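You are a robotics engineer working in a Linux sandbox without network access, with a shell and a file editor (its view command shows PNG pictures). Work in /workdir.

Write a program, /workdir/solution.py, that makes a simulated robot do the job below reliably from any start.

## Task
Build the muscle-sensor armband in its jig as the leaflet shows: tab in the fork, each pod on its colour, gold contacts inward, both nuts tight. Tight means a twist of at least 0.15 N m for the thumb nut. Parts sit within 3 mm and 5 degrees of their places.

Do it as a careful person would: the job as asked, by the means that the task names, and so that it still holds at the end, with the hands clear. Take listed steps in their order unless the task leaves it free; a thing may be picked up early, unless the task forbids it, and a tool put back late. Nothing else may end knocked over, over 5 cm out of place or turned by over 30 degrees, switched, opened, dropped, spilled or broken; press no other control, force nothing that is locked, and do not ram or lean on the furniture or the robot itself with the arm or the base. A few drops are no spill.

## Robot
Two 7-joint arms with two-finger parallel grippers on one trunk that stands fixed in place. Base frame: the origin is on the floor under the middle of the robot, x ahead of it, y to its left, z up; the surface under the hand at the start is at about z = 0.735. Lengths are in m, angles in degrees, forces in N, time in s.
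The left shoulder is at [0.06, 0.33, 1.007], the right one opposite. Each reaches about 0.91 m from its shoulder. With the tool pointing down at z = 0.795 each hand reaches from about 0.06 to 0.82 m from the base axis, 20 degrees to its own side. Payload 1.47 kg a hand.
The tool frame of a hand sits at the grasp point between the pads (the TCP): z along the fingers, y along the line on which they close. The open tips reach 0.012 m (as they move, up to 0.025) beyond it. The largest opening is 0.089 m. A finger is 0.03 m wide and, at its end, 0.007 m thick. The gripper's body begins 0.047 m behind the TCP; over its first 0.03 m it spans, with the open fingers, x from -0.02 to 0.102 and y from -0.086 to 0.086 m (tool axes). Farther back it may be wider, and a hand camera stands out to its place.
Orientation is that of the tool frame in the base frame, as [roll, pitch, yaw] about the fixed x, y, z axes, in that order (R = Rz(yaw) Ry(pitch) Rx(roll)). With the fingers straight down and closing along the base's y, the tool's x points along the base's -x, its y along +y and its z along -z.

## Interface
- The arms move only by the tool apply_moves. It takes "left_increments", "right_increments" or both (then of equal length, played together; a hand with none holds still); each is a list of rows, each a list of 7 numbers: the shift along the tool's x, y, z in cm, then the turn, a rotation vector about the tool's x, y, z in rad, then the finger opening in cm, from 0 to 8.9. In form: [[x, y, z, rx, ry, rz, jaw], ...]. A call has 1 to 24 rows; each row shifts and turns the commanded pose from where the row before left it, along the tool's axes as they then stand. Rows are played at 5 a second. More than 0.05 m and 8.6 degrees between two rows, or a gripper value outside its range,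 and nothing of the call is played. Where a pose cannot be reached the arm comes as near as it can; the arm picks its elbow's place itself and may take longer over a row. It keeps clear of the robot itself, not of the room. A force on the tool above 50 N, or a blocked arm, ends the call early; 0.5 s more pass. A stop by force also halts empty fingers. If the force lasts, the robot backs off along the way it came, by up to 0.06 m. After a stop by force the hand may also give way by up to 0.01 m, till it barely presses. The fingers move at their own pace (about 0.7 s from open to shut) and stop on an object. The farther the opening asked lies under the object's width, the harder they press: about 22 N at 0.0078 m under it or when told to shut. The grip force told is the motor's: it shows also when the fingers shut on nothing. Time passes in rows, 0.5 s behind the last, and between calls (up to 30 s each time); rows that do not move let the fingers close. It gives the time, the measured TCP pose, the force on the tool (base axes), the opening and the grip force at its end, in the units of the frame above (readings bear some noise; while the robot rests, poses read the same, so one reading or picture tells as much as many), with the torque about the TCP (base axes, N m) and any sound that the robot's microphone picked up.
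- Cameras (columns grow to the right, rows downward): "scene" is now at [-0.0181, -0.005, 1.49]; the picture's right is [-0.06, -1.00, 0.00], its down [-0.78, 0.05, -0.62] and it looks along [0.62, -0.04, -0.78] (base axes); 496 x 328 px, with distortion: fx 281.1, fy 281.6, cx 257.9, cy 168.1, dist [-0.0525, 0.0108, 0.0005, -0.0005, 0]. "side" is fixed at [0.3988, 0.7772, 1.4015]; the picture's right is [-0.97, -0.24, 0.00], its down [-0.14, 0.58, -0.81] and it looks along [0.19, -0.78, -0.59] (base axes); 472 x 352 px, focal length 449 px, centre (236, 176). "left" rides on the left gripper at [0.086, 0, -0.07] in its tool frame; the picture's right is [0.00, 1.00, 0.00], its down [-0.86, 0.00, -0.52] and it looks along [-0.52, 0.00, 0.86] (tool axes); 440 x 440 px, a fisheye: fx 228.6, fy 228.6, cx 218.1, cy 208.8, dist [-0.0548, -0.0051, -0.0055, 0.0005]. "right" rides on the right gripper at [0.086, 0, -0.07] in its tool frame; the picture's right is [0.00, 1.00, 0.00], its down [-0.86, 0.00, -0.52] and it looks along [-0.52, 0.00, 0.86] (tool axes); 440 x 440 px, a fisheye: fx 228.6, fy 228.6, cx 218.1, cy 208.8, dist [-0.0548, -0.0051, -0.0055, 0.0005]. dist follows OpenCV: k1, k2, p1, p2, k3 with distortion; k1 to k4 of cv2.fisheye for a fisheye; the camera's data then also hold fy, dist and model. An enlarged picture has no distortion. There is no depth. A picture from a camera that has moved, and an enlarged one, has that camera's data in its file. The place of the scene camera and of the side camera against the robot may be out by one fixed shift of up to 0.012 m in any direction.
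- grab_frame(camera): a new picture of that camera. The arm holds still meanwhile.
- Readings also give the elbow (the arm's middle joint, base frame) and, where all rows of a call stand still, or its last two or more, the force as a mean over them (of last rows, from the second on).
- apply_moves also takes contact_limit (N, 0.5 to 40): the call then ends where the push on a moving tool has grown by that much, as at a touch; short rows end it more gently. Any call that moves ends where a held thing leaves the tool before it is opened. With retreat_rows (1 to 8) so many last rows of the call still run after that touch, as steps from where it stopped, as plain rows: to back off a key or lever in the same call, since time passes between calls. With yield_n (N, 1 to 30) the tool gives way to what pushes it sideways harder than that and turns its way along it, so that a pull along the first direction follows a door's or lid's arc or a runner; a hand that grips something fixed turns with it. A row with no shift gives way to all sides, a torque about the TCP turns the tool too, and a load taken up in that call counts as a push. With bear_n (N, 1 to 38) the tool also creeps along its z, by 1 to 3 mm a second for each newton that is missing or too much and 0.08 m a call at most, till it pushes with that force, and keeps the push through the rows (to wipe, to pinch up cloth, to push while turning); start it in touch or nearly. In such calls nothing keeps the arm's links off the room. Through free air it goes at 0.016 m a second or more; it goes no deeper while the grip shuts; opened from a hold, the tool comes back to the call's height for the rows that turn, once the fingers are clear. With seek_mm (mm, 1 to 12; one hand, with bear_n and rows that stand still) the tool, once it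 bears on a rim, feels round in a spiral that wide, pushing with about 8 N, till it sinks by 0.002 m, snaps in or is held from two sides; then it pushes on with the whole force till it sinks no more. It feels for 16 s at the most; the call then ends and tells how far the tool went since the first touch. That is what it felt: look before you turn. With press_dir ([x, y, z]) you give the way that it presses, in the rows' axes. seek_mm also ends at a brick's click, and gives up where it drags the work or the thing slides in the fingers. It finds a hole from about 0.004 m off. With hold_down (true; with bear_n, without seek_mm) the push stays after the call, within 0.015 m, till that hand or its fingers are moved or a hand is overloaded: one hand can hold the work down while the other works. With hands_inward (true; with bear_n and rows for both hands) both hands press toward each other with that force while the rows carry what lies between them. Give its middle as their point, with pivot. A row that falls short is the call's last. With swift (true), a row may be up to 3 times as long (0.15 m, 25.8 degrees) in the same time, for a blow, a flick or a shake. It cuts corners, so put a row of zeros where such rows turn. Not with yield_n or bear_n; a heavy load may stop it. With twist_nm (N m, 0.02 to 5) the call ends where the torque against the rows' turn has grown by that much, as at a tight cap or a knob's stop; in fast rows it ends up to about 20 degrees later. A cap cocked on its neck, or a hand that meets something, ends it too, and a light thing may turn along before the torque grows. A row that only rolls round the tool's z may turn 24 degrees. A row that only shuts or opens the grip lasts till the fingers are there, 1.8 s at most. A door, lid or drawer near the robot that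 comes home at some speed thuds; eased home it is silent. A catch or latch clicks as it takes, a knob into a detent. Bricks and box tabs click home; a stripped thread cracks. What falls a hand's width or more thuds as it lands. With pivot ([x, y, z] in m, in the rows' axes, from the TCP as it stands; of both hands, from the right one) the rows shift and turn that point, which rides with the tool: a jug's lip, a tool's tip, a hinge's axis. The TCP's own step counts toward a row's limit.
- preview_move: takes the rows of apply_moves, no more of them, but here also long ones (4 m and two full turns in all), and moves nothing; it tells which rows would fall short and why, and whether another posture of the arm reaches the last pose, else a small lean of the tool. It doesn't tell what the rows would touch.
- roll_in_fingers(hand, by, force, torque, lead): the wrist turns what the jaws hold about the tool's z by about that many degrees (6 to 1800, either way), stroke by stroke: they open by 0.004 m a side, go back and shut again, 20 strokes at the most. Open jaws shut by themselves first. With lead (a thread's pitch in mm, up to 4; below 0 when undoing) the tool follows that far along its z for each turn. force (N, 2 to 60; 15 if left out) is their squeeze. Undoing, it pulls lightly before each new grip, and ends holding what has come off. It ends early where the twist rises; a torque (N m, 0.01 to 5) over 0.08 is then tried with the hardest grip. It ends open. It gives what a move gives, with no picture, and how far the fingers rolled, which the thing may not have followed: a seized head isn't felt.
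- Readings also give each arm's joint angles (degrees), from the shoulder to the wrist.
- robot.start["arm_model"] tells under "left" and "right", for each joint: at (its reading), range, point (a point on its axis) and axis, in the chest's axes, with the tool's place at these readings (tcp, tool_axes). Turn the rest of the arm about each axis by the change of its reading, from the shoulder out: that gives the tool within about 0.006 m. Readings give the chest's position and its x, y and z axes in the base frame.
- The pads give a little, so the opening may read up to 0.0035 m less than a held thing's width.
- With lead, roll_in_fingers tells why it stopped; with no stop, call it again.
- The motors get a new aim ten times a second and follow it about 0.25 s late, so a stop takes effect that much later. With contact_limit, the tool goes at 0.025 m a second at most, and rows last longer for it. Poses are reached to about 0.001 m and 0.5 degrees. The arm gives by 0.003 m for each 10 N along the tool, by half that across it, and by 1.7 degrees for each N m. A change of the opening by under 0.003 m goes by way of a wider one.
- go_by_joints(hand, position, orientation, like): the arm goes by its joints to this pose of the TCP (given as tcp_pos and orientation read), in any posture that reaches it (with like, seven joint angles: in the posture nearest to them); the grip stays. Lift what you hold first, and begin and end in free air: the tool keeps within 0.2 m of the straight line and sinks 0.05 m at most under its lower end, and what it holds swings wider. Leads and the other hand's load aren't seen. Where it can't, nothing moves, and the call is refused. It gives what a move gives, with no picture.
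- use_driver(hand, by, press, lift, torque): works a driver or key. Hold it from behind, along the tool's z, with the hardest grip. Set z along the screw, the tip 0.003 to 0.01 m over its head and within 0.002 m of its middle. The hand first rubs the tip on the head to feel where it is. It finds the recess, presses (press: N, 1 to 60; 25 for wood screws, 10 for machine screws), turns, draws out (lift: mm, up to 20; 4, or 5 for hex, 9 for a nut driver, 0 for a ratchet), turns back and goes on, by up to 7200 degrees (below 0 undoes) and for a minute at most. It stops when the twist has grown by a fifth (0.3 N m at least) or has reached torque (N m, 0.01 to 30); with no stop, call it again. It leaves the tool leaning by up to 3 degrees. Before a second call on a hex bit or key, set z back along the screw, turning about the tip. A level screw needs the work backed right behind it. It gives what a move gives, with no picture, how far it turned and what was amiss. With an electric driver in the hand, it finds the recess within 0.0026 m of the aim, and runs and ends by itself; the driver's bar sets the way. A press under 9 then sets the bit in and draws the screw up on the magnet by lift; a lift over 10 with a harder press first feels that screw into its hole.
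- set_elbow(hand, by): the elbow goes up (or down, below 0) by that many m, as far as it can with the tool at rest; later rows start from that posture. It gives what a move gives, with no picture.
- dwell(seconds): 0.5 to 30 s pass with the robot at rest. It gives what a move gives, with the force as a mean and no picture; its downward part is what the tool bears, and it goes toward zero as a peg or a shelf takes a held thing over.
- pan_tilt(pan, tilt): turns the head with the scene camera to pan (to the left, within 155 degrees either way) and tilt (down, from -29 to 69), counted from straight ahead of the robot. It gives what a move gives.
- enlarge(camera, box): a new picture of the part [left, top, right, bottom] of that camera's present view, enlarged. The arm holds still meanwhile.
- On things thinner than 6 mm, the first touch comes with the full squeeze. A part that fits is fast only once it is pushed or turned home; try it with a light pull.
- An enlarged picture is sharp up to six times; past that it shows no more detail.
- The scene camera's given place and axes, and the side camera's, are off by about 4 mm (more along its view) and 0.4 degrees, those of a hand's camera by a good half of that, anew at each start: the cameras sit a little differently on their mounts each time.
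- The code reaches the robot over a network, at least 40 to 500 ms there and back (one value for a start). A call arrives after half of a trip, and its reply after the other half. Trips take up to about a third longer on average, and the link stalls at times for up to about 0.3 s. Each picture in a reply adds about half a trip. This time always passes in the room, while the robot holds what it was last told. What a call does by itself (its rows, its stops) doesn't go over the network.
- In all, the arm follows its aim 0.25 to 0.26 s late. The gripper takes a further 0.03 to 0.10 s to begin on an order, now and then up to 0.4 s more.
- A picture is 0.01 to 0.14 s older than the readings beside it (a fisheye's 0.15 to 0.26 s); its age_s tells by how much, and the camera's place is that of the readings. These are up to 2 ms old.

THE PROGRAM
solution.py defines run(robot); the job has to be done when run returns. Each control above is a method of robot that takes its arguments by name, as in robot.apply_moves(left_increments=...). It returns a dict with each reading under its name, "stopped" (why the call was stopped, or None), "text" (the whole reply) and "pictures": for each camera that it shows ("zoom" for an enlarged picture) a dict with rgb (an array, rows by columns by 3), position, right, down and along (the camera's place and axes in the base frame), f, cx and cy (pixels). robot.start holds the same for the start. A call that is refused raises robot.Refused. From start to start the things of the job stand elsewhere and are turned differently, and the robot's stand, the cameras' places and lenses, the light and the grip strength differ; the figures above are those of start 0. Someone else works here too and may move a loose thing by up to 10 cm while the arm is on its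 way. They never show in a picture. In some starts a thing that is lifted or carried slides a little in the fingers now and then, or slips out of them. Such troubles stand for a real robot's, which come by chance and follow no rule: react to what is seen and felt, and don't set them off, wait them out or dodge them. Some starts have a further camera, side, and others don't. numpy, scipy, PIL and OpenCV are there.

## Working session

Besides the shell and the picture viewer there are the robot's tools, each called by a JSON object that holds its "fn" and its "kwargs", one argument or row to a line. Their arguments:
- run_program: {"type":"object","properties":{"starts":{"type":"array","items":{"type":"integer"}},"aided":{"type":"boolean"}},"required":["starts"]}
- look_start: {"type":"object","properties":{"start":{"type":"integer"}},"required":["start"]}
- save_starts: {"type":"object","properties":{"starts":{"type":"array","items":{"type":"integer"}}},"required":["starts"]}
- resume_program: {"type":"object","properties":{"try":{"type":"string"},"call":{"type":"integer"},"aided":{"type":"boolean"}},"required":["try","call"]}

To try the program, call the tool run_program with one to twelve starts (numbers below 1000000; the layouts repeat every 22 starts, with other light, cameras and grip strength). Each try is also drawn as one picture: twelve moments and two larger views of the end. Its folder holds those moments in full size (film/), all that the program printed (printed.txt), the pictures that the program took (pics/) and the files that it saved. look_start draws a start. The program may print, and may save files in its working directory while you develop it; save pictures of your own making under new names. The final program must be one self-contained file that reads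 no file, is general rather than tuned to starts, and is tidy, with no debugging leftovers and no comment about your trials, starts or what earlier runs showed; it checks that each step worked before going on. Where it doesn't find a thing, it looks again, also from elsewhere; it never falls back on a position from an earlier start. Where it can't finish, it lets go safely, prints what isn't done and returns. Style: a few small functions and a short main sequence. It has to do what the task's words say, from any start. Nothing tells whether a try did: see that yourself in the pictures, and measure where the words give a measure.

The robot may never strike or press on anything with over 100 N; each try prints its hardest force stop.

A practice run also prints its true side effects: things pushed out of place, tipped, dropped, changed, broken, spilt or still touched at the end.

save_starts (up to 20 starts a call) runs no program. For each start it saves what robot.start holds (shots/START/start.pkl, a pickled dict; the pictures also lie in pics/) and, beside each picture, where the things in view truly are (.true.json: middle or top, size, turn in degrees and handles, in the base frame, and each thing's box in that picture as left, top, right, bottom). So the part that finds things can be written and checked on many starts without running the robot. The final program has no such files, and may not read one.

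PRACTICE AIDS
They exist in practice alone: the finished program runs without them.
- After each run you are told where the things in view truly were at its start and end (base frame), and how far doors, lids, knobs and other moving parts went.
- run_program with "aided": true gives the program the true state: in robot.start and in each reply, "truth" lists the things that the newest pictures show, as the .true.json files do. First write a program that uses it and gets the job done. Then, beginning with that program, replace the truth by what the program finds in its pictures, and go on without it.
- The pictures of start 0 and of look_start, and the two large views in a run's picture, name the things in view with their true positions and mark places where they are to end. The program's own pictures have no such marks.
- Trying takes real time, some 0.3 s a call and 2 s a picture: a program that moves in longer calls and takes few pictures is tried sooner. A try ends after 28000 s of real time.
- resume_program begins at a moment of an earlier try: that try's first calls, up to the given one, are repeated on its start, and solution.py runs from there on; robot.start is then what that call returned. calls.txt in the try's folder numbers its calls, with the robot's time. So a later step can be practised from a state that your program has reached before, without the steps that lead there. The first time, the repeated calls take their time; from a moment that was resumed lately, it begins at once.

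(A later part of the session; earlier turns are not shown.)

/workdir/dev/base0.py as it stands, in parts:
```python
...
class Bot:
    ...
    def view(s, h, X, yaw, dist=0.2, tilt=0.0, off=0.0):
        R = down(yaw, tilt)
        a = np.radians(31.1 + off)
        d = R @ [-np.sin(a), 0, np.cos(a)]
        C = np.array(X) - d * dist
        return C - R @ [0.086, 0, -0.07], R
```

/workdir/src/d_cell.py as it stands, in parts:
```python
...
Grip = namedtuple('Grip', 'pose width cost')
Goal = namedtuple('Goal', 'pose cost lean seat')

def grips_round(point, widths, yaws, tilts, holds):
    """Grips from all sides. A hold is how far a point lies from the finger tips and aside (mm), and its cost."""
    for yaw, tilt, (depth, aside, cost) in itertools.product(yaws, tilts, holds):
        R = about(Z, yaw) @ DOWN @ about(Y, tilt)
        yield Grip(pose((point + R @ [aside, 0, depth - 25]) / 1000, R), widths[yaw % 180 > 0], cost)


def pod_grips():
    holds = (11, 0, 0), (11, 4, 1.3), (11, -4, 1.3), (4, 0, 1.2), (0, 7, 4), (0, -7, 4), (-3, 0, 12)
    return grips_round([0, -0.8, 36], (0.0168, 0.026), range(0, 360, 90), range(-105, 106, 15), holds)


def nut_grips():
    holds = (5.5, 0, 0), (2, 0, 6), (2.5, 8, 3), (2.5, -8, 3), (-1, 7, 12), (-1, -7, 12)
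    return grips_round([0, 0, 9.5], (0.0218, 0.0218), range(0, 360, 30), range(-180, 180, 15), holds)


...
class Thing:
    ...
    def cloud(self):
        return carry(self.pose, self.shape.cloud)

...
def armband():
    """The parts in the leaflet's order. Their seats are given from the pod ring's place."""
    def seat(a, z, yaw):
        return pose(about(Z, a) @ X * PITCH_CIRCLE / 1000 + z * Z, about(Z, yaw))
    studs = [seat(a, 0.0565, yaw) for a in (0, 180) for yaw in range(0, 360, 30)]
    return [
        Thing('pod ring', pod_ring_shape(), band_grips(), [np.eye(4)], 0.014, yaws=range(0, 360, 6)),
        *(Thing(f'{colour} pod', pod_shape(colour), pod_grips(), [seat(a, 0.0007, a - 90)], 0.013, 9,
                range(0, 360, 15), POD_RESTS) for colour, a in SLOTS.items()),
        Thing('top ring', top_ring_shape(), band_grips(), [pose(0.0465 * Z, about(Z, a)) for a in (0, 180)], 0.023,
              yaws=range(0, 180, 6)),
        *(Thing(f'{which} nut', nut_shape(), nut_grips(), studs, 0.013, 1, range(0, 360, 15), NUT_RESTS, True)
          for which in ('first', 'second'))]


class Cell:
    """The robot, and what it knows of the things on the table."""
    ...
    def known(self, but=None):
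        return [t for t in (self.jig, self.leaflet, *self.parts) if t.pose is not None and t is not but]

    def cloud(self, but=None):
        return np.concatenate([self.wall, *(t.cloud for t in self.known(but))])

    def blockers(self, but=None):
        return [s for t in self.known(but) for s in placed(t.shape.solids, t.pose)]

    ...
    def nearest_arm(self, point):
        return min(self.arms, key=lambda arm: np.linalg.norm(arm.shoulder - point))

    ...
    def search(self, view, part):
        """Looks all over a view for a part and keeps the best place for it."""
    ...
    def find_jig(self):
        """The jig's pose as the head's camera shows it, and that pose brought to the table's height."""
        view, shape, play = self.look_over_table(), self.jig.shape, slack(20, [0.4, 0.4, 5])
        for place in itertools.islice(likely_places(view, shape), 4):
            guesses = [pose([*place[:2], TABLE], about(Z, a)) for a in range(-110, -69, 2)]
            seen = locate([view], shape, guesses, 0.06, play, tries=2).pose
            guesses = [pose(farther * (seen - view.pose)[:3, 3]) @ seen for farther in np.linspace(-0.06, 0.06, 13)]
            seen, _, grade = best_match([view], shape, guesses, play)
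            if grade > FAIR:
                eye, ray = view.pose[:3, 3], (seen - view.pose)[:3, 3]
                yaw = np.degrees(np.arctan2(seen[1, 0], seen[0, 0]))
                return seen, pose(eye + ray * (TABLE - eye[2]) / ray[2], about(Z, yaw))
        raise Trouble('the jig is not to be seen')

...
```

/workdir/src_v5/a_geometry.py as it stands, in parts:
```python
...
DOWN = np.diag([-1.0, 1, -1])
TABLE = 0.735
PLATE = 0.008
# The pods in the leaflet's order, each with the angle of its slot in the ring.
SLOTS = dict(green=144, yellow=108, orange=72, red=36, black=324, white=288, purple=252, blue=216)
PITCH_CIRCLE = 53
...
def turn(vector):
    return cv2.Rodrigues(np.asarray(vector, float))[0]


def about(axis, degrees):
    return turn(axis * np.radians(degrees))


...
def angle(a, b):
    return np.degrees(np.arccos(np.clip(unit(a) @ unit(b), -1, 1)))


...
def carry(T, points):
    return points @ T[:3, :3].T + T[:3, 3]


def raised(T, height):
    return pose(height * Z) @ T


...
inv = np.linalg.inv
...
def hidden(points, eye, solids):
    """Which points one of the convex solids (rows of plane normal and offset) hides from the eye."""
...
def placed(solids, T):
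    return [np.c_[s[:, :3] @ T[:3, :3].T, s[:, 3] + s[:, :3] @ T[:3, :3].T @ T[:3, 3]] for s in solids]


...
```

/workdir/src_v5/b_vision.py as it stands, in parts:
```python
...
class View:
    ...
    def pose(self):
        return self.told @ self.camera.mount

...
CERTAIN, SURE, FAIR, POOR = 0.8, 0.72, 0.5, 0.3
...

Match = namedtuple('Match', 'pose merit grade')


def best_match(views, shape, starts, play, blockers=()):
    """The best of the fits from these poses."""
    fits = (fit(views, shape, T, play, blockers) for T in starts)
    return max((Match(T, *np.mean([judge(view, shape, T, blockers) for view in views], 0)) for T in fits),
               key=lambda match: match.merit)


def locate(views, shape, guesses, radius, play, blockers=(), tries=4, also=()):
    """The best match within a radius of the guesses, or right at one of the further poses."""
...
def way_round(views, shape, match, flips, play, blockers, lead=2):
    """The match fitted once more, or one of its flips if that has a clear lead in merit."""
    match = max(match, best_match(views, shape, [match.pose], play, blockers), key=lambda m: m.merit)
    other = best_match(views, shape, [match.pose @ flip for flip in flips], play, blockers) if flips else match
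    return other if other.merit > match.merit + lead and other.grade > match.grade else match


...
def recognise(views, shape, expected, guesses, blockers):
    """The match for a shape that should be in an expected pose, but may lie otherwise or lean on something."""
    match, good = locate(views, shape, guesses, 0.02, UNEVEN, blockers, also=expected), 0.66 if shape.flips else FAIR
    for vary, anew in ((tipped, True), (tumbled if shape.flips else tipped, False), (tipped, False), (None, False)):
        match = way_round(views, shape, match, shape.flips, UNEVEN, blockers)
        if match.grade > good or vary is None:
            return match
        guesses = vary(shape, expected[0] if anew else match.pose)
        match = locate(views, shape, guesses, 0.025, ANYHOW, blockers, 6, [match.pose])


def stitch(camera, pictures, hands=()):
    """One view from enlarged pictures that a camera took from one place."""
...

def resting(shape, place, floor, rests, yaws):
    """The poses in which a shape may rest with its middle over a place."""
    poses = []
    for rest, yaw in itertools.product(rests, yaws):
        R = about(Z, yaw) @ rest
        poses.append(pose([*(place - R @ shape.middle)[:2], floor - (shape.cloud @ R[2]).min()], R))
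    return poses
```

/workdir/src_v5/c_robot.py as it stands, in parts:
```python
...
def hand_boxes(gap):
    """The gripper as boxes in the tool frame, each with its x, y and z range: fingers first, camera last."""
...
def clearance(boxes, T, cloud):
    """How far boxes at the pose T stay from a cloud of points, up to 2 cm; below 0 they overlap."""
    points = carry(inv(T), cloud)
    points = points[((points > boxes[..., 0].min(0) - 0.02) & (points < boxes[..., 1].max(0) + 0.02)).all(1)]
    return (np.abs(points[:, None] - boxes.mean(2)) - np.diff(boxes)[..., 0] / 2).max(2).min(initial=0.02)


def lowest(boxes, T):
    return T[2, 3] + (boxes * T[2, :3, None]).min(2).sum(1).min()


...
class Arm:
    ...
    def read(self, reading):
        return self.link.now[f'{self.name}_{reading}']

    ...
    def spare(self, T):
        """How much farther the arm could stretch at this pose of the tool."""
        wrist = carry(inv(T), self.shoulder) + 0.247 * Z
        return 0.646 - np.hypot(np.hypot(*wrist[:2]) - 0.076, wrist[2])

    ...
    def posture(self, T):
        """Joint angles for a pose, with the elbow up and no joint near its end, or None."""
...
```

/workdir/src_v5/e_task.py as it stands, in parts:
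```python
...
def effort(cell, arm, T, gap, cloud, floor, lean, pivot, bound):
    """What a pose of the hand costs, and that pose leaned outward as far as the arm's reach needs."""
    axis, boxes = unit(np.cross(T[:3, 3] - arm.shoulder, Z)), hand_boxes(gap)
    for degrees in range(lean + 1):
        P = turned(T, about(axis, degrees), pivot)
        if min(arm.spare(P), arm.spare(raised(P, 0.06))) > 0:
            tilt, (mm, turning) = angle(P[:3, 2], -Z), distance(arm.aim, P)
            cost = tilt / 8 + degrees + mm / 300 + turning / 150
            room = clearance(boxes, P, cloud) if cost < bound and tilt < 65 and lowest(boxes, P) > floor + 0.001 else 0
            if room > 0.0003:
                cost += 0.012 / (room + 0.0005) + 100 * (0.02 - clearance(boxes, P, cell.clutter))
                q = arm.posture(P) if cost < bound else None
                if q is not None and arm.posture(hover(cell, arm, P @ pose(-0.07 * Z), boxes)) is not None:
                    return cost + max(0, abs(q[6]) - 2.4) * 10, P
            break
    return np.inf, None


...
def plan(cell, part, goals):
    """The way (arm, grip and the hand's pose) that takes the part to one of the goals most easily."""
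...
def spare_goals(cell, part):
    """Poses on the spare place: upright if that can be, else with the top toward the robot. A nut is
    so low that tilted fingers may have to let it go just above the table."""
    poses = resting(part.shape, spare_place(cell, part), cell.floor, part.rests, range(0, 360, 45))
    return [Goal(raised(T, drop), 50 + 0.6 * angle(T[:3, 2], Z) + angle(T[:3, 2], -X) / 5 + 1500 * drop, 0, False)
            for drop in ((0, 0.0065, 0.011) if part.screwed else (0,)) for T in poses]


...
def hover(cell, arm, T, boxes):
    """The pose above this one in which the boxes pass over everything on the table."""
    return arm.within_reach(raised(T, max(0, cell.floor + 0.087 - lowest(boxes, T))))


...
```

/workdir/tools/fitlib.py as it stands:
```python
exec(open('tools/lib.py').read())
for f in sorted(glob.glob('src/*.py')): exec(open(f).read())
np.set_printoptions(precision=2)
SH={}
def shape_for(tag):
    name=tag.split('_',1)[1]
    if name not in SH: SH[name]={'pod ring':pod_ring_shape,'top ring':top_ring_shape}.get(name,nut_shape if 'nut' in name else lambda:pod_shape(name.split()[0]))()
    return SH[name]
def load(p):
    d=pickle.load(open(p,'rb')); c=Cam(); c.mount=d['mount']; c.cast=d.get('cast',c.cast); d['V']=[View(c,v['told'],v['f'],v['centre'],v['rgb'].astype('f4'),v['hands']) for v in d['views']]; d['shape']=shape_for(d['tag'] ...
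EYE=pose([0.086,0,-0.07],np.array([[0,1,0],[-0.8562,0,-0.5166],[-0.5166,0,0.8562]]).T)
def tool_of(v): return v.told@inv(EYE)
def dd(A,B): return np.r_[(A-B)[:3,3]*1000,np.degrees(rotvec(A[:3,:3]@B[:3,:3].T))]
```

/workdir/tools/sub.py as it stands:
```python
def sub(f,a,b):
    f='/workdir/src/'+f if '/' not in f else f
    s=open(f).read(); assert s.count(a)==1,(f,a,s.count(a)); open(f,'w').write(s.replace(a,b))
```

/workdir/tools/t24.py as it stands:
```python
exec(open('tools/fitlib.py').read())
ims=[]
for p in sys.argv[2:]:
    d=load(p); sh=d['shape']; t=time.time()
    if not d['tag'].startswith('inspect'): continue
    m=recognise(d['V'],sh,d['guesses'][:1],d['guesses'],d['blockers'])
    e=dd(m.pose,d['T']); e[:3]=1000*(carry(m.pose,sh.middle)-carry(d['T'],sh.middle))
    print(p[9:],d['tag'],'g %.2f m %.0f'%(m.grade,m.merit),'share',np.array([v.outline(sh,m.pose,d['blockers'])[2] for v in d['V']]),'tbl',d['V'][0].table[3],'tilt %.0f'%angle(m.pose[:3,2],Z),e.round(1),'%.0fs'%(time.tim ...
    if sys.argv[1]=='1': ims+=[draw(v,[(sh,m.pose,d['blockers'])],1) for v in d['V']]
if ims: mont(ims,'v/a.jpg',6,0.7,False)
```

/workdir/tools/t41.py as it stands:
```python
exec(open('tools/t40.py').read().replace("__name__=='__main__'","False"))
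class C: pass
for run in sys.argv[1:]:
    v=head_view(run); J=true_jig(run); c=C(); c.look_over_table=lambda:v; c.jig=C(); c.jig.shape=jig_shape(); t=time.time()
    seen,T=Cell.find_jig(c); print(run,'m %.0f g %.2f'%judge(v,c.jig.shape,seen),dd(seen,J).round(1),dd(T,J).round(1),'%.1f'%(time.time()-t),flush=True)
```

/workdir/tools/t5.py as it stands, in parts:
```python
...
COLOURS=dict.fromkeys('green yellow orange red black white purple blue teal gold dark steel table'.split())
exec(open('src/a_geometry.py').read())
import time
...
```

```bash
cd /workdir && cat > /tmp/e.py <<'EOF'
exec(open('/workdir/tools/sub.py').read())
sub('d_cell.py', '''            guesses = [pose([*place[:2], TABLE], about(Z, a)) for a in range(-110, -69, 2)]
            seen = locate([view], shape, guesses, 0.06, play, tries=2).pose
            guesses = [pose(farther * (seen - view.pose)[:3, 3]) @ seen for farther in np.linspace(-0.06, 0.06, 13)]
            seen, _, grade = best_match([view], shape, guesses, play)
            if grade > FAIR:
                eye, ray = view.pose[:3, 3], (seen - view.pose)[:3, 3]
                yaw = np.degrees(np.arctan2(seen[1, 0], seen[0, 0]))
                return seen, pose(eye + ray * (TABLE - eye[2]) / ray[2], about(Z, yaw))
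''','''            guesses = [pose([*place[:2], TABLE], about(Z, a)) for a in range(-110, -69, 2)]
            seen = locate([view], shape, guesses, 0.06, play, tries=2).pose
            guesses = [level(view, seen, TABLE + height) for height in np.arange(-0.025, 0.036, 0.005)]
            seen, _, grade = locate([view], shape, guesses, 0.015, play, tries=len(guesses), also=[seen])
            if grade > FAIR:
                return seen, level(view, seen, TABLE)
''')
sub('b_vision.py', '''def resting(shape''', '''def level(view, T, height):
    """A pose set upright and moved along the line of sight to a height."""
    eye, ray = view.pose[:3, 3], (T - view.pose)[:3, 3]
    return pose(eye + ray * (height - eye[2]) / ray[2], turn(np.arctan2(T[1, 0], T[0, 0]) * Z))


def resting(shape''')
EOF
python3 /tmp/e.py; (OMP_NUM_THREADS=1 python3 tools/t41.py runs/025_* > /tmp/a.txt &  OMP_NUM_THREADS=1 python3 tools/t41.py runs/017_* > /tmp/b.txt; wait); cat /tmp/a.txt /tmp/b.txt
```

```text
runs/025_start10 m 3144 g 0.79 [-8.3  5.   1.4  0.1  0.3  0.1] [-7.2  5.2  0.   0.   0.   0.1] 5.3
runs/025_start11 m 2781 g 0.74 [-4.4 -0.3 10.6 -0.1 -0.3 -0.5] [ 6.1  2.5 -0.3  0.   0.  -0.5] 5.2
runs/025_start12 m 3054 g 0.80 [-6.3 -3.5 16.8 -0.  -0.1 -0.3] [ 8.7 -1.5  0.   0.   0.  -0.3] 5.5
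runs/025_start13 m 3111 g 0.79 [-2.5  5.7 13.4  0.3 -0.2  0.1] [9.4 8.3 0.  0.  0.  0.1] 5.5
runs/025_start14 m 2991 g 0.76 [-2.6  4.5 20.   0.5 -0.3  0.2] [15.4  5.8  0.1  0.   0.   0.2] 5.9
runs/025_start15 m 3149 g 0.79 [-4.1  1.   3.3  0.2  0.2  0.1] [-1.3  1.   0.1  0.   0.   0.1] 5.3
runs/025_start16 m 2889 g 0.73 [-9.2  1.2  5.3 -0.  -0.9  0.2] [-4.   1.5 -0.2  0.   0.   0.2] 5.0
runs/025_start9 m 2950 g 0.78 [-9.3  0.7  5.7  0.1  0.2 -0. ] [-4.4  0.7  0.1  0.   0.  -0. ] 5.6
runs/017_start0 m 3015 g 0.80 [-2.4 -3.4  4.6  0.2  0.3  0. ] [ 1.6 -3.5  0.1  0.   0.   0. ] 5.8
runs/017_start2 m 2966 g 0.77 [-12.5   5.8  17.1   0.   -0.1   0.4] [ 2.7 10.4  0.   0.   0.   0.4] 5.2
runs/017_start3 m 3267 g 0.82 [-5.6  2.3 11.  -0.2  0.2 -0. ] [ 4.2  3.7  0.   0.   0.  -0. ] 6.1
runs/017_start4 m 3145 g 0.82 [-0.4 -4.6  6.7 -0.  -0.1 -0.4] [ 5.6 -3.9  0.   0.   0.  -0.4] 5.2
runs/017_start5 m 3035 g 0.79 [-2.7  0.3 12.6  0.2 -0.1 -0.1] [ 8.7  1.9 -0.   0.   0.  -0.1] 5.3
runs/017_start6 m 2965 g 0.78 [ 9.  -7.2 16.7  0.3 -0.5 -0.5] [24.5 -5.3 -0.2  0.   0.  -0.5] 5.6
runs/017_start7 m 2917 g 0.77 [-3.4  2.7  9.6  0.2 -0.   0.2] [5.1 2.6 0.1 0.  0.  0.2] 5.0
runs/017_start8 m 2965 g 0.79 [-0.7  5.3  7.3  0.4  0.2 -0.4] [ 5.8  6.2  0.   0.   0.  -0.4] 5.8
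```

```bash
cd /workdir && cat > /tmp/e.py <<'EOF'
exec(open('/workdir/tools/sub.py').read())
sub('b_vision.py', '''Match = namedtuple('Match', 'pose merit grade')

''','''Match = namedtuple('Match', 'pose merit grade')


def worth(match):
    return min(match.merit, match.merit * match.grade)

''')
sub('b_vision.py', '''for view in views], 0)) for T in fits),
               key=lambda match: match.merit)''','''for view in views], 0)) for T in fits), key=worth)''')
sub('b_vision.py', '''    match = max(match, best_match(views, shape, [match.pose], play, blockers), key=lambda m: m.merit)
    other = best_match(views, shape, [match.pose @ flip for flip in flips], play, blockers) if flips else match
''','''    others = [best_match(views, shape, [match.pose @ flip], play, blockers) for flip in flips]
    starts = [match.pose, *(other.pose @ flip for other, flip in zip(others, flips))]
    match = max(match, best_match(views, shape, starts, play, blockers), key=worth)
    other = max(others, key=worth, default=match)
''')
EOF
python3 /tmp/e.py; export OMP_NUM_THREADS=1; python3 tools/t24.py 0 runs/025_start14/o0{50,52,54,56,58}.pkl runs/025_start10/o05{1,2}.pkl runs/025_start15/o0{18,46}.pkl runs/025_start13/o1{08,11,25}.pkl runs/025_start16/o072.pkl & python3 tools/t41.py runs/025_start1{1,3,6}; wait;  python3 - <<'EOF'
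import glob,random,re
L=[]
for f in sorted(glob.glob('/workdir/runs/025_*/o*_inspect_*.jpg')+glob.glob('/workdir/runs/017_*/o*_inspect_*.jpg')):
    if 'ring' in f: continue
    w=1 if re.search('white|black',f) else 0.25
    if random.random()<w: L.append(re.sub(r'_inspect.*','.pkl',f).replace('/workdir/',''))
open('/tmp/list.txt','w').write('\n'.join(L)); print(len(L))
EOF
```

```text
start14/o050.pkl inspect_black pod g 0.76 m 77 share [0.98 1.  ] tbl 0.8 tilt 1 [  -0.1    0.1   -0.5 -105.2 -145.2    0.9] 5s <<<
runs/025_start11 m 2781 g 0.74 [-4.4 -0.3 10.7 -0.1 -0.2 -0.4] [ 6.1  2.5 -0.3  0.   0.  -0.4] 5.4
start14/o052.pkl inspect_black pod g 0.74 m 72 share [1. 1.] tbl 0.8 tilt 180 [0. 0. 0. 0. 0. 0.] 5s 
runs/025_start13 m 3111 g 0.79 [-2.5  5.7 13.4  0.3 -0.2  0.1] [9.4 8.3 0.  0.  0.  0.1] 5.4
start14/o054.pkl inspect_black pod g 0.74 m 79 share [0.93 1.  ] tbl 0.8 tilt 1 [ 0.  0. -0. -0.  0. -0.] 5s 
runs/025_start16 m 2858 g 0.77 [-3.6  1.7  1.3 -0.   0.1  0.1] [-2.1  1.7 -0.2  0.   0.   0.1] 6.1
start14/o056.pkl inspect_black pod g 0.64 m 52 share [0.98 1.  ] tbl 0.8 tilt 3 [   4.2   -4.2    6.7   -0.5 -116.    54.9] 25s <<<
start14/o058.pkl inspect_black pod g 0.77 m 83 share [1. 1.] tbl 0.8 tilt 0 [ 0.  -0.  -0.1 -0.  -0.1  0. ] 4s 
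start10/o051.pkl inspect_white pod g 0.36 m 67 share [1. 1.] tbl 2.5 tilt 103 [   0.4    0.9   -1.5   21.8   46.5 -170.8] 25s <<<
start10/o052.pkl inspect_white pod g 0.82 m 100 share [1.   0.98] tbl 2.5 tilt 93 [-0. -0. -0.  0. -0.  0.] 4s 
start15/o018.pkl inspect_purple pod g 0.67 m 80 share [1. 1.] tbl 2.5 tilt 36 [ 0.7  0.   0.2 -0.3 -4.4  0.2] 9s <<<
start15/o046.pkl inspect_white pod g 0.69 m 58 share [0.92 0.96] tbl 0.8 tilt 1 [  11.5  -10.2   20.7  116.6   20.4 -118.6] 6s <<<
start13/o108.pkl inspect_black pod g 0.72 m 167 share [0.99 0.99] tbl 2.5 tilt 109 [   0.1    0.5    0.3    2.2   58.6 -170.1] 6s <<<
start13/o111.pkl inspect_black pod g 0.71 m 100 share [0.99 0.99] tbl 2.5 tilt 111 [0. 0. 0. 0. 0. 0.] 5s 
start13/o125.pkl inspect_black pod g 0.73 m 157 share [1. 1.] tbl 2.5 tilt 109 [-0.   0.   0.   0.3 -0.2  0.1] 11s 
start16/o072.pkl inspect_first nut g 0.84 m 62 share [1. 1.] tbl 2.5 tilt 179 [0. 0. 0. 0. 0. 0.] 3s 
297
```

```bash
cd /workdir && sed -i 's/0.66 if shape.flips else FAIR/SURE if shape.flips else FAIR/' src/b_vision.py && export OMP_NUM_THREADS=1 && (nohup python3 tools/t24.py 0 $(cat /tmp/list.txt) > /tmp/reg.txt 2>&1 &) ; sleep 3; cat > tools/st.py <<'EOF'
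# offline cell from a dumped state
exec(open('tools/fitlib.py').read())
def cell_from(path):
    d=pickle.load(open(path,'rb'))
    class R: start=d['start']; Refused=ValueError
    cell=Cell(R); cell.link.now.update(d['now'])
    for t,v in zip([cell.jig,cell.leaflet,*cell.parts],d['things']): t.pose,t.grade,t.done,t.last_at,t.not_at,t.pushes=(*v,0)[:6]
    for a,v in zip(cell.arms,d['arms']): a.aim,a.jaw,a.camera.mount=v; a.aim=a.home
    cell.head.mount,cell.head_pose,cell.floor,cell.wall,cell.clutter=d['rest']
    run=os.path.dirname(path)
    if os.path.exists(run+'/pics/006_zoom.json'):
        from PIL import Image
        P=[dict(json.load(open(f'{run}/pics/{i:03d}_zoom.json')),rgb=np.array(Image.open(f'{run}/pics/{i:03d}_zoom.png').convert('RGB'))) for i in range(6,12)]
        cell.overview=stitch(cell.head,P)
    return cell
def last_state(run): return sorted(glob.glob(f'runs/{run}/state_*.pkl'))[-1]
def fm(T): return '(%.0f %.0f %.0f|yaw %.0f tilt %.0f)'%(*(T[:3,3]*1000),np.degrees(np.arctan2(T[1,0],T[0,0])),min(angle(T[:3,2],Z),angle(T[:3,2],-Z)))
EOF
cat > tools/t42.py <<'EOF'
exec(open('tools/st.py').read())
from collections import Counter
for run,name in (('025_start10','white pod'),('025_start11','red pod'),('025_start11','white pod')):
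    cell=cell_from(last_state(run)); part=[p for p in cell.parts if p.name==name][0]; arm=cell.arms[0]
    print(run,name,fm(part.pose),'axis',part.pose[:3,2],'leaflet',fm(cell.leaflet.pose),'shoulder',arm.shoulder)
    floor=part.cloud[:,2].min()
    for g in part.grips:
        T=part.pose@g.pose; boxes=hand_boxes(g.width+0.011)
        if angle(T[:3,2],-Z)<70 and g.cost in(0,12):
            print('  w%.0f c%.0f'%(g.width*1000,g.cost),fm(T),'spare %.0f %.0f'%(1000*arm.spare(T),1000*arm.spare(raised(T,0.06))),'low %.1f'%(1000*(lowest(boxes,T)-floor)),{t.name:round(1000*clearance(boxes,T,t.cloud),1) for t in cell.known() if clearance(boxes,T,t.cloud)<0.004},'post',arm.posture(T) is not None)
a=cell.arms[0]; print(a.points, np.degrees(a.limits), np.degrees(a.at))
EOF
python3 tools/t42.py
```

```text
025_start10 white pod (758 314 751|yaw 25 tilt 87) axis [ 0.92  0.39 -0.05] leaflet (783 106 735|yaw -91 tilt 0) shoulder [0.06 0.33 1.01]
  w17 c0 (802 334 756|yaw 23 tilt 63) spare -267 -263 low -47.7 {'leaflet': np.float64(-5.5)} post False
  w17 c12 (813 339 762|yaw 23 tilt 63) spare -278 -275 low -41.4 {'leaflet': np.float64(-3.2)} post False
  w17 c0 (800 333 759|yaw 23 tilt 48) spare -213 -213 low -18.5 {'leaflet': np.float64(-17.1)} post False
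  w17 c12 (809 337 768|yaw 23 tilt 48) spare -223 -223 low -9.1 {'leaflet': np.float64(-12.9)} post False
  w17 c0 (797 332 761|yaw 23 tilt 33) spare -152 -154 low -4.3 {'leaflet': np.float64(-26.1)} post False
  w17 c12 (804 335 773|yaw 23 tilt 33) spare -159 -162 low 7.4 {'leaflet': np.float64(-23.7)} post False
  w17 c0 (794 331 763|yaw 23 tilt 18) spare -87 -90 low -1.9 {'jig': np.float64(2.3), 'leaflet': np.float64(-26.1)} post False
  w17 c12 (798 333 776|yaw 23 tilt 18) spare -91 -96 low 11.4 {'leaflet': np.float64(-23.7)} post False
  w17 c0 (791 329 763|yaw 23 tilt 3) spare -21 -25 low 1.5 {'jig': np.float64(3.7), 'leaflet': np.float64(-16.0)} post False
  w17 c12 (792 330 777|yaw 23 tilt 3) spare -22 -27 low 15.5 {'leaflet': np.float64(-12.1)} post False
  w17 c0 (788 328 763|yaw 23 tilt 12) spare 39 38 low -0.6 {'jig': np.float64(3.5), 'leaflet': np.float64(-6.7)} post True
  w17 c12 (785 327 777|yaw 23 tilt 12) spare 42 39 low 13.1 {'leaflet': np.float64(-3.4)} post True
  w17 c0 (788 328 763|yaw -157 tilt 12) spare 39 38 low -0.6 {'jig': np.float64(3.5), 'leaflet': np.float64(-6.7)} post True
  w17 c12 (785 327 777|yaw -157 tilt 12) spare 42 39 low 13.1 {'leaflet': np.float64(-3.4)} post True
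  w17 c0 (791 329 763|yaw -157 tilt 3) spare -21 -25 low 1.5 {'jig': np.float64(3.7), 'leaflet': np.float64(-16.0)} post False
  w17 c12 (792 330 777|yaw -157 tilt 3) spare -22 -27 low 15.5 {'leaflet': np.float64(-12.1)} post False
  w17 c0 (794 331 763|yaw -157 tilt 18) spare -87 -90 low -1.9 {'jig': np.float64(2.3), 'leaflet': np.float64(-26.1)} post False
  w17 c12 (798 333 776|yaw -157 tilt 18) spare -91 -96 low 11.4 {'leaflet': np.float64(-23.7)} post False
  w17 c0 (797 332 761|yaw -157 tilt 33) spare -152 -154 low -4.3 {'leaflet': np.float64(-26.1)} post False
  w17 c12 (804 335 773|yaw -157 tilt 33) spare -159 -162 low 7.4 {'leaflet': np.float64(-23.7)} post False
  w17 c0 (800 333 759|yaw -157 tilt 48) spare -213 -213 low -5.5 {'leaflet': np.float64(-17.1)} post False
  w17 c12 (809 337 768|yaw -157 tilt 48) spare -223 -223 low 3.8 {'leaflet': np.float64(-12.9)} post False
  w17 c0 (802 334 756|yaw -157 tilt 63) spare -267 -263 low -5.5 {'leaflet': np.float64(-5.5)} post False
  w17 c12 (813 339 762|yaw -157 tilt 63) spare -278 -275 low 0.9 {'leaflet': np.float64(-3.2)} post False
025_start11 red pod (821 449 748|yaw -100 tilt 90) axis [ 0.99 -0.14 -0.  ] leaflet (845 222 735|yaw -91 tilt 1) shoulder [0.06 0.33 1.01]
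  w17 c0 (853 444 762|yaw 172 tilt 15) spare -21 -22 low -1.8 {'leaflet': np.float64(-3.4)} post False
  w17 c12 (849 445 775|yaw 172 tilt 15) spare -17 -19 low 11.7 {'leaflet': np.float64(-1.9)} post False
  w17 c0 (856 444 762|yaw 172 tilt 1) spare -83 -86 low 1.8 {'leaflet': np.float64(-4.9)} post False
  w17 c12 (856 444 776|yaw 172 tilt 1) spare -83 -87 low 15.8 {'leaflet': np.float64(-2.9)} post False
  w17 c0 (860 443 762|yaw 172 tilt 15) spare -151 -154 low -1.8 {'leaflet': np.float64(-29.6)} post False
  w17 c12 (863 443 775|yaw 172 tilt 15) spare -154 -159 low 11.7 {'leaflet': np.float64(-26.8)} post False
  w17 c0 (863 443 760|yaw 172 tilt 30) spare -219 -221 low -4.4 {'leaflet': np.float64(-60.0)} post False
  w17 c12 (870 442 773|yaw 172 tilt 30) spare -226 -229 low 7.7 {'leaflet': np.float64(-60.0)} post False
  w17 c0 (866 442 758|yaw 171 tilt 45) spare -283 -283 low -5.9 {'leaflet': np.float64(-29.7)} post False
  w17 c12 (876 441 768|yaw 171 tilt 45) spare -292 -293 low 4.0 {'leaflet': np.float64(-27.1)} post False
  w17 c0 (868 442 755|yaw 171 tilt 60) spare -340 -337 low -6.1 {'leaflet': np.float64(-20.1), 'white pod': np.float64(1.1)} post False
  w17 c12 (880 440 762|yaw 171 tilt 60) spare -351 -349 low 0.9 {'leaflet': np.float64(-21.1)} post False
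  w17 c0 (868 442 755|yaw -9 tilt 60) spare -340 -337 low -42.6 {'leaflet': np.float64(-9.3), 'white pod': np.float64(1.1)} post False
  w17 c12 (880 440 762|yaw -9 tilt 60) spare -351 -349 low -35.6 {'leaflet': np.float64(-4.7)} post False
  w17 c0 (866 442 758|yaw -9 tilt 45) spare -283 -283 low -12.7 {'leaflet': np.float64(-29.7)} post False
  w17 c12 (876 441 768|yaw -9 tilt 45) spare -292 -293 low -2.8 {'leaflet': np.float64(-27.1)} post False
  w17 c0 (863 443 760|yaw -8 tilt 30) spare -219 -221 low -4.4 {'leaflet': np.float64(-60.0)} post False
  w17 c12 (870 442 773|yaw -8 tilt 30) spare -226 -229 low 7.7 {'leaflet': np.float64(-60.0)} post False
  w17 c0 (860 443 762|yaw -8 tilt 15) spare -151 -154 low -1.8 {'leaflet': np.float64(-29.6)} post False
  w17 c12 (863 443 775|yaw -8 tilt 15) spare -154 -159 low 11.7 {'leaflet': np.float64(-26.8)} post False
  w17 c0 (856 444 762|yaw -8 tilt 1) spare -83 -86 low 1.8 {'leaflet': np.float64(-20.3)} post False
  w17 c12 (856 444 776|yaw -8 tilt 1) spare -83 -87 low 15.8 {'leaflet': np.float64(-21.3)} post False
  w17 c0 (853 444 762|yaw -8 tilt 15) spare -21 -22 low -1.8 {'leaflet': np.float64(-18.4)} post False
  w17 c12 (849 445 775|yaw -8 tilt 15) spare -17 -19 low 11.7 {'leaflet': np.float64(-12.2)} post False
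025_start11 white pod (866 505 745|yaw 64 tilt 90) axis [ 0.9  -0.44  0.01] leaflet (845 222 735|yaw -91 tilt 1) shoulder [0.06 0.33 1.01]
  w26 c0 (909 484 751|yaw -26 tilt 60) spare -350 -347 low -46.1 {'leaflet': np.float64(3.7)} post False
  w26 c12 (920 479 758|yaw -26 tilt 60) spare -361 -358 low -39.0 {} post False
  w26 c0 (907 485 754|yaw -26 tilt 45) spare -300 -300 low -16.1 {'leaflet': np.float64(-15.6)} post False
  w26 c12 (916 481 764|yaw -26 tilt 45) spare -309 -309 low -6.1 {'leaflet': np.float64(-11.7)} post False
  w26 c0 (904 486 756|yaw -26 tilt 30) spare -245 -246 low -8.8 {'leaflet': np.float64(-39.5)} post False
  w26 c12 (910 483 768|yaw -26 tilt 30) spare -250 -253 low 3.3 {'leaflet': np.float64(-39.7)} post False
  w26 c0 (901 488 758|yaw -26 tilt 15) spare -186 -189 low -6.2 {'leaflet': np.float64(-35.2)} post False
  w26 c12 (904 486 771|yaw -26 tilt 15) spare -189 -193 low 7.4 {'leaflet': np.float64(-35.2)} post False
  w26 c0 (898 489 758|yaw -26 tilt 0) spare -129 -132 low -2.8 {'leaflet': np.float64(-18.1)} post False
  w26 c12 (898 489 772|yaw -26 tilt 0) spare -129 -133 low 11.2 {'leaflet': np.float64(-14.4)} post False
  w26 c0 (895 491 757|yaw -26 tilt 15) spare -78 -79 low -6.4 {'leaflet': np.float64(2.3)} post False
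  w26 c12 (891 493 771|yaw -26 tilt 15) spare -75 -77 low 7.1 {} post False
  w26 c0 (895 491 757|yaw 154 tilt 15) spare -78 -79 low -6.4 {'leaflet': np.float64(2.3)} post False
  w26 c12 (891 493 771|yaw 154 tilt 15) spare -75 -77 low 7.1 {} post False
  w26 c0 (898 489 758|yaw 154 tilt 0) spare -129 -132 low -2.8 {'leaflet': np.float64(-18.1)} post False
  w26 c12 (898 489 772|yaw 154 tilt 0) spare -129 -133 low 11.2 {'leaflet': np.float64(-14.4)} post False
  w26 c0 (901 488 758|yaw 154 tilt 15) spare -186 -189 low -6.2 {'leaflet': np.float64(-35.2)} post False
  w26 c12 (904 486 771|yaw 154 tilt 15) spare -189 -193 low 7.4 {'leaflet': np.float64(-35.2)} post False
  w26 c0 (904 486 756|yaw 154 tilt 30) spare -245 -246 low -8.8 {'leaflet': np.float64(-39.5)} post False
  w26 c12 (910 483 768|yaw 154 tilt 30) spare -250 -253 low 3.3 {'leaflet': np.float64(-39.7)} post False
  w26 c0 (907 485 754|yaw 154 tilt 45) spare -300 -300 low -10.3 {'leaflet': np.float64(-15.6)} post False
  w26 c12 (916 481 764|yaw 154 tilt 45) spare -309 -309 low -0.4 {'leaflet': np.float64(-11.7)} post False
  w26 c0 (909 484 751|yaw 154 tilt 60) spare -350 -347 low -10.6 {'leaflet': np.float64(3.7)} post False
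  w26 c12 (920 479 758|yaw 154 tilt 60) spare -361 -358 low -3.5 {} post False
[[0.06 0.33 1.01]
 [0.06 0.33 1.01]
 [0.05 0.24 1.28]
 [0.1  0.25 1.29]
 [0.43 0.36 1.22]
 [0.43 0.36 1.22]
 [0.5  0.39 1.13]] [[-175.  175.]
 [-116.  118.]
 [-175.  175.]
 [  -3.  181.]
 [-175.  175.]
 [ -95.  178.]
 [-175.  175.]] [-83.92 -18.85  69.04 120.94  19.13  67.17 156.39]
```

```bash
cd /workdir && cat > tools/t43.py <<'EOF'
# pick coverage: t43.py run part n seed
exec(open('tools/st.py').read())
run,name,n=sys.argv[1],sys.argv[2],int(sys.argv[3]); rng=np.random.default_rng(1)
cell=cell_from(last_state(run)); part=[p for p in cell.parts if p.name==name][0]
for p in cell.parts:
    if not p.done: p.pose=None
fixed=cKDTree(cell.cloud()); solids=cell.blockers(); out=[]; t0=time.time()
goals=[Goal(np.eye(4),50,0,False)]
def best_goal(cell,arm,part,grip,goals,bound=np.inf): return (50,goals[0],None) if bound>50 else (bound,None,None)
while len(out)<n:
    xy=rng.uniform([0.68,-0.4],[0.97,0.62]); k=rng.integers(len(part.rests))
    part.pose=resting(part.shape,np.r_[xy,0],cell.floor,part.rests[k:k+1],[rng.uniform(0,360)])[0]
    L=carry(inv(cell.leaflet.pose),part.cloud)
    if fixed.query(part.cloud)[0].min()<0.002 or hidden(part.cloud,part.middle-Z,placed(cell.jig.shape.solids,cell.jig.pose)).any() or ((np.abs(L[:,0])<0.209)&(L[:,1]>0)).any() or np.linalg.norm((part.middle-cell.nearest_arm(part.middle).shoulder)[:2])>0.9: continue
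    w=plan(cell,part,goals); out.append((part.pose,k,w and w[1].cost))
    if w is None: print('fail rest',k,(part.middle*1000).round(),'axis',part.pose[:2,2],'reach %.3f'%np.linalg.norm((part.middle-cell.nearest_arm(part.middle).shoulder)[:2]),'gap %.0f'%(1000*fixed.query(part.cloud)[0].min()),flush=True)
print('failed',sum(o[2] is None for o in out),'of',n,'%.1f s each'%((time.time()-t0)/n))
EOF
export OMP_NUM_THREADS=1; python3 tools/t43.py 025_start10 'white pod' 100; python3 tools/t43.py 025_start10 'first nut' 40
```

```text
fail rest 3 [ 946. -360.  743.] axis [0.25 0.97] reach 0.886 gap 155
fail rest 1 [ 852. -135.  744.] axis [-0.06  1.  ] reach 0.816 gap 43
fail rest 3 [ 913. -205.  743.] axis [ 0.49 -0.87] reach 0.862 gap 123
fail rest 4 [928. 479. 748.] axis [0.18 0.98] reach 0.881 gap 158
fail rest 4 [889. 452. 748.] axis [ 0.98 -0.22] reach 0.838 gap 101
fail rest 1 [865. 421. 744.] axis [-0.23 -0.97] reach 0.811 gap 86
fail rest 2 [947. 443. 748.] axis [-0.85  0.53] reach 0.894 gap 161
fail rest 3 [ 921. -336.  743.] axis [ 0.86 -0.51] reach 0.861 gap 161
fail rest 2 [790. 340. 748.] axis [0.42 0.91] reach 0.731 gap 4
fail rest 3 [905. 407. 743.] axis [-0.57  0.82] reach 0.848 gap 118
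fail rest 3 [856. 422. 743.] axis [0.76 0.65] reach 0.801 gap 69
fail rest 3 [ 901. -373.  743.] axis [0.33 0.94] reach 0.842 gap 142
fail rest 0 [ 952. -377.  762.] axis [0. 0.] reach 0.893 gap 151
fail rest 2 [847. 586. 748.] axis [0.26 0.97] reach 0.828 gap 146
fail rest 2 [ 923. -343.  748.] axis [-0.37  0.93] reach 0.863 gap 171
fail rest 1 [ 860. -145.  744.] axis [0.59 0.81] reach 0.821 gap 60
fail rest 1 [ 866. -353.  744.] axis [ 0.42 -0.91] reach 0.806 gap 130
fail rest 4 [880. 450. 748.] axis [-0.34 -0.94] reach 0.829 gap 105
fail rest 1 [916. 599. 744.] axis [ 0.95 -0.32] reach 0.897 gap 206
fail rest 1 [891. 485. 744.] axis [ 0.31 -0.95] reach 0.845 gap 124
fail rest 1 [ 928. -175.  744.] axis [-0.51 -0.86] reach 0.882 gap 127
fail rest 1 [890. 421. 744.] axis [-0.71  0.7 ] reach 0.835 gap 104
fail rest 1 [913. 506. 744.] axis [-0.56 -0.83] reach 0.871 gap 140
fail rest 1 [ 942. -300.  744.] axis [0.27 0.96] reach 0.882 gap 178
fail rest 1 [906. 548. 744.] axis [-0.71 -0.7 ] reach 0.873 gap 155
fail rest 3 [ 891. -267.  743.] axis [-0.34 -0.94] reach 0.834 gap 119
fail rest 1 [943. 370. 744.] axis [ 0.9  -0.44] reach 0.884 gap 122
fail rest 1 [ 791. -159.  744.] axis [ 0.22 -0.98] reach 0.751 gap 13
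fail rest 4 [903. 569. 748.] axis [ 0.85 -0.52] reach 0.877 gap 183
fail rest 3 [ 951. -235.  743.] axis [-0.9  -0.44] reach 0.895 gap 162
fail rest 4 [ 905. -151.  748.] axis [-0.27 -0.96] reach 0.864 gap 96
fail rest 3 [937. 452. 743.] axis [0.33 0.94] reach 0.886 gap 157
fail rest 2 [869. 565. 748.] axis [0.98 0.22] reach 0.843 gap 146
fail rest 4 [ 930. -251.  748.] axis [0.41 0.91] reach 0.874 gap 157
fail rest 1 [ 899. -320.  744.] axis [ 0.76 -0.65] reach 0.839 gap 134
fail rest 0 [ 918. -203.  762.] axis [0. 0.] reach 0.867 gap 124
fail rest 4 [873. 545. 748.] axis [ 0.28 -0.96] reach 0.841 gap 141
fail rest 0 [ 918. -158.  762.] axis [0. 0.] reach 0.875 gap 103
fail rest 1 [ 948. -327.  744.] axis [-0.17 -0.99] reach 0.888 gap 188
failed 39 of 100 0.7 s each
fail rest 1 [861. 392. 746.] axis [-0.76 -0.65] reach 0.803 gap 86
fail rest 2 [ 946. -360.  742.] axis [-0.  0.] reach 0.886 gap 172
fail rest 1 [ 852. -135.  746.] axis [-1.   -0.06] reach 0.816 gap 51
fail rest 2 [ 913. -205.  742.] axis [0. 0.] reach 0.862 gap 138
fail rest 2 [928. 479. 742.] axis [-0.  0.] reach 0.881 gap 160
fail rest 2 [889. 452. 742.] axis [0. 0.] reach 0.838 gap 116
fail rest 1 [947. 443. 746.] axis [-0.53 -0.85] reach 0.894 gap 172
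fail rest 2 [ 921. -336.  742.] axis [0. 0.] reach 0.861 gap 178
fail rest 2 [905. 407. 742.] axis [-0. -0.] reach 0.848 gap 124
fail rest 0 [ 952. -377.  742.] axis [0. 0.] reach 0.893 gap 155
failed 10 of 40 3.3 s each
```

```bash
cd /workdir && cat > /tmp/e.py <<'EOF'
exec(open('/workdir/tools/sub.py').read())
sub('d_cell.py', '''def grips_round(point, widths, yaws, tilts, holds):
    """Grips from all sides. A hold is how far a point lies from the finger tips and aside (mm), and its cost."""
    for yaw, tilt, (depth, aside, cost) in itertools.product(yaws, tilts, holds):
        R = about(Z, yaw) @ DOWN @ about(Y, tilt)
        yield Grip(pose((point + R @ [aside, 0, depth - 25]) / 1000, R), widths[yaw % 180 > 0], cost)


def pod_grips():
    holds = (11, 0, 0), (11, 4, 1.3), (11, -4, 1.3), (4, 0, 1.2), (0, 7, 4), (0, -7, 4), (-3, 0, 12)
    return grips_round([0, -0.8, 36], (0.0168, 0.026), range(0, 360, 90), range(-105, 106, 15), holds)


def nut_grips():
    holds = (5.5, 0, 0), (2, 0, 6), (2.5, 8, 3), (2.5, -8, 3), (-1, 7, 12), (-1, -7, 12)
    return grips_round([0, 0, 9.5], (0.0218, 0.0218), range(0, 360, 30), range(-180, 180, 15), holds)
''','''def grips_round(point, across, width, holds, extra=0):
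    """Grips that close across a point, from all sides. A hold is how far the point lies from the
    finger tips and aside (mm), and its cost."""
    for flip, tilt, (depth, aside, cost) in itertools.product((0, 180), range(-180, 180, 15), holds):
        for offset in {aside, -aside}:
            R = across @ about(Z, flip) @ DOWN @ about(Y, tilt)
            yield Grip(pose((point + R @ [offset, 0, depth - 25]) / 1000, R), width, cost + extra)


def pod_grips():
    """Near a pod's top; at need near its foot, or from end to end."""
    holds = (11, 0, 0), (11, 4, 1.3), (4, 0, 1.2), (0, 7, 4), (3, 11, 10), (-3, 0, 12)
    for (height, extra), (yaw, width) in itertools.product(((36, 0), (18, 70)), ((0, 0.0168), (90, 0.026))):
        yield from grips_round([0, -0.8, height], about(Z, yaw), width, holds, extra)
    yield from grips_round([0, 0, 27], about(X, 90), 0.054, holds, 80)


def nut_grips():
    holds = (5.5, 0, 0), (2, 0, 6), (2.5, 8, 3), (-1, 7, 12), (1, 12, 30)
    for yaw in range(0, 180, 30):
        yield from grips_round([0, 0, 9.5], about(Z, yaw), 0.0218, holds)
''')
sub('d_cell.py', "studs, 0.013, 1, range", "studs, 0.013, 3, range")
sub('a_geometry.py', '''PLATE = 0.008
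''', '''PLATE = 0.008
AIR = 0.087  # What is so high above the table passes over all parts.
''')
sub('e_task.py', "arm.spare(raised(P, 0.06))) > 0:", "arm.spare(raised(P, min(0.06, cell.floor + AIR - pivot[2])))) > 0:")
sub('e_task.py', "cell.floor + 0.087 - lowest", "cell.floor + AIR - lowest")
sub('e_task.py', "if part.screwed else (0,))", "if part.screwed else (0, 0.003))")
EOF
python3 /tmp/e.py; export OMP_NUM_THREADS=1; python3 tools/t43.py 025_start10 'white pod' 100; python3 tools/t43.py 025_start10 'first nut' 40; grep -c . /tmp/reg.txt; grep '<<<' /tmp/reg.txt
```

```text
fail rest 3 [ 946. -360.  743.] axis [0.25 0.97] reach 0.886 gap 155
fail rest 1 [ 852. -135.  744.] axis [-0.06  1.  ] reach 0.816 gap 43
fail rest 2 [947. 443. 748.] axis [-0.85  0.53] reach 0.894 gap 161
fail rest 3 [905. 407. 743.] axis [-0.57  0.82] reach 0.848 gap 118
fail rest 0 [ 952. -377.  762.] axis [0. 0.] reach 0.893 gap 151
fail rest 1 [916. 599. 744.] axis [ 0.95 -0.32] reach 0.897 gap 206
fail rest 1 [ 928. -175.  744.] axis [-0.51 -0.86] reach 0.882 gap 127
fail rest 1 [913. 506. 744.] axis [-0.56 -0.83] reach 0.871 gap 140
fail rest 1 [943. 370. 744.] axis [ 0.9  -0.44] reach 0.884 gap 122
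fail rest 4 [903. 569. 748.] axis [ 0.85 -0.52] reach 0.877 gap 183
fail rest 3 [ 951. -235.  743.] axis [-0.9  -0.44] reach 0.895 gap 162
fail rest 4 [ 905. -151.  748.] axis [-0.27 -0.96] reach 0.864 gap 96
fail rest 3 [937. 452. 743.] axis [0.33 0.94] reach 0.886 gap 157
fail rest 0 [ 918. -203.  762.] axis [0. 0.] reach 0.867 gap 124
fail rest 0 [ 918. -158.  762.] axis [0. 0.] reach 0.875 gap 103
failed 15 of 100 3.3 s each
fail rest 1 [861. 392. 746.] axis [-0.76 -0.65] reach 0.803 gap 86
fail rest 2 [ 946. -360.  742.] axis [-0.  0.] reach 0.886 gap 172
fail rest 1 [ 852. -135.  746.] axis [-1.   -0.06] reach 0.816 gap 51
fail rest 2 [928. 479. 742.] axis [-0.  0.] reach 0.881 gap 160
fail rest 1 [947. 443. 746.] axis [-0.53 -0.85] reach 0.894 gap 172
fail rest 0 [ 952. -377.  742.] axis [0. 0.] reach 0.893 gap 155
failed 6 of 40 3.2 s each
78
start0/o066.pkl inspect_first nut g 0.76 m 63 share [1. 1.] tbl 2.5 tilt 0 [-0.   0.   0.3  0.7  0.6 43.4] 3s <<<
start0/o070.pkl inspect_second nut g 0.78 m 65 share [1. 1.] tbl 2.5 tilt 0 [-0.   0.   0.2  0.1  0.4 73.2] 3s <<<
start2/o079.pkl inspect_second nut g 0.78 m 65 share [1. 1.] tbl 2.5 tilt 0 [-0.   0.   0.3  0.2  0.4 89.8] 4s <<<
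start3/o015.pkl inspect_white pod g 0.28 m 60 share [0.71 0.7 ] tbl 2.5 tilt 89 [ -0.2   0.5   0.3  12.1   0.9 178.8] 34s <<<
start3/o016.pkl inspect_white pod g 0.32 m 41 share [0.89 0.87] tbl 2.5 tilt 92 [ 5.8 35.2  3.1  2.8 12.7  1.3] 37s <<<
start3/o079.pkl inspect_second nut g 0.79 m 66 share [1. 1.] tbl 2.5 tilt 0 [  -0.    -0.     0.3    0.9    0.2 -179.7] 4s <<<
start4/o091.pkl inspect_second nut g 0.88 m 77 share [1. 1.] tbl 2.5 tilt 0 [-0.   0.   0.3  0.2  0.1 29.7] 4s <<<
start5/o076.pkl inspect_first nut g 0.71 m 59 share [1. 1.] tbl 2.5 tilt 3 [  0.1   0.1   0.5   1.6  -1.1 -16.7] 19s <<<
```

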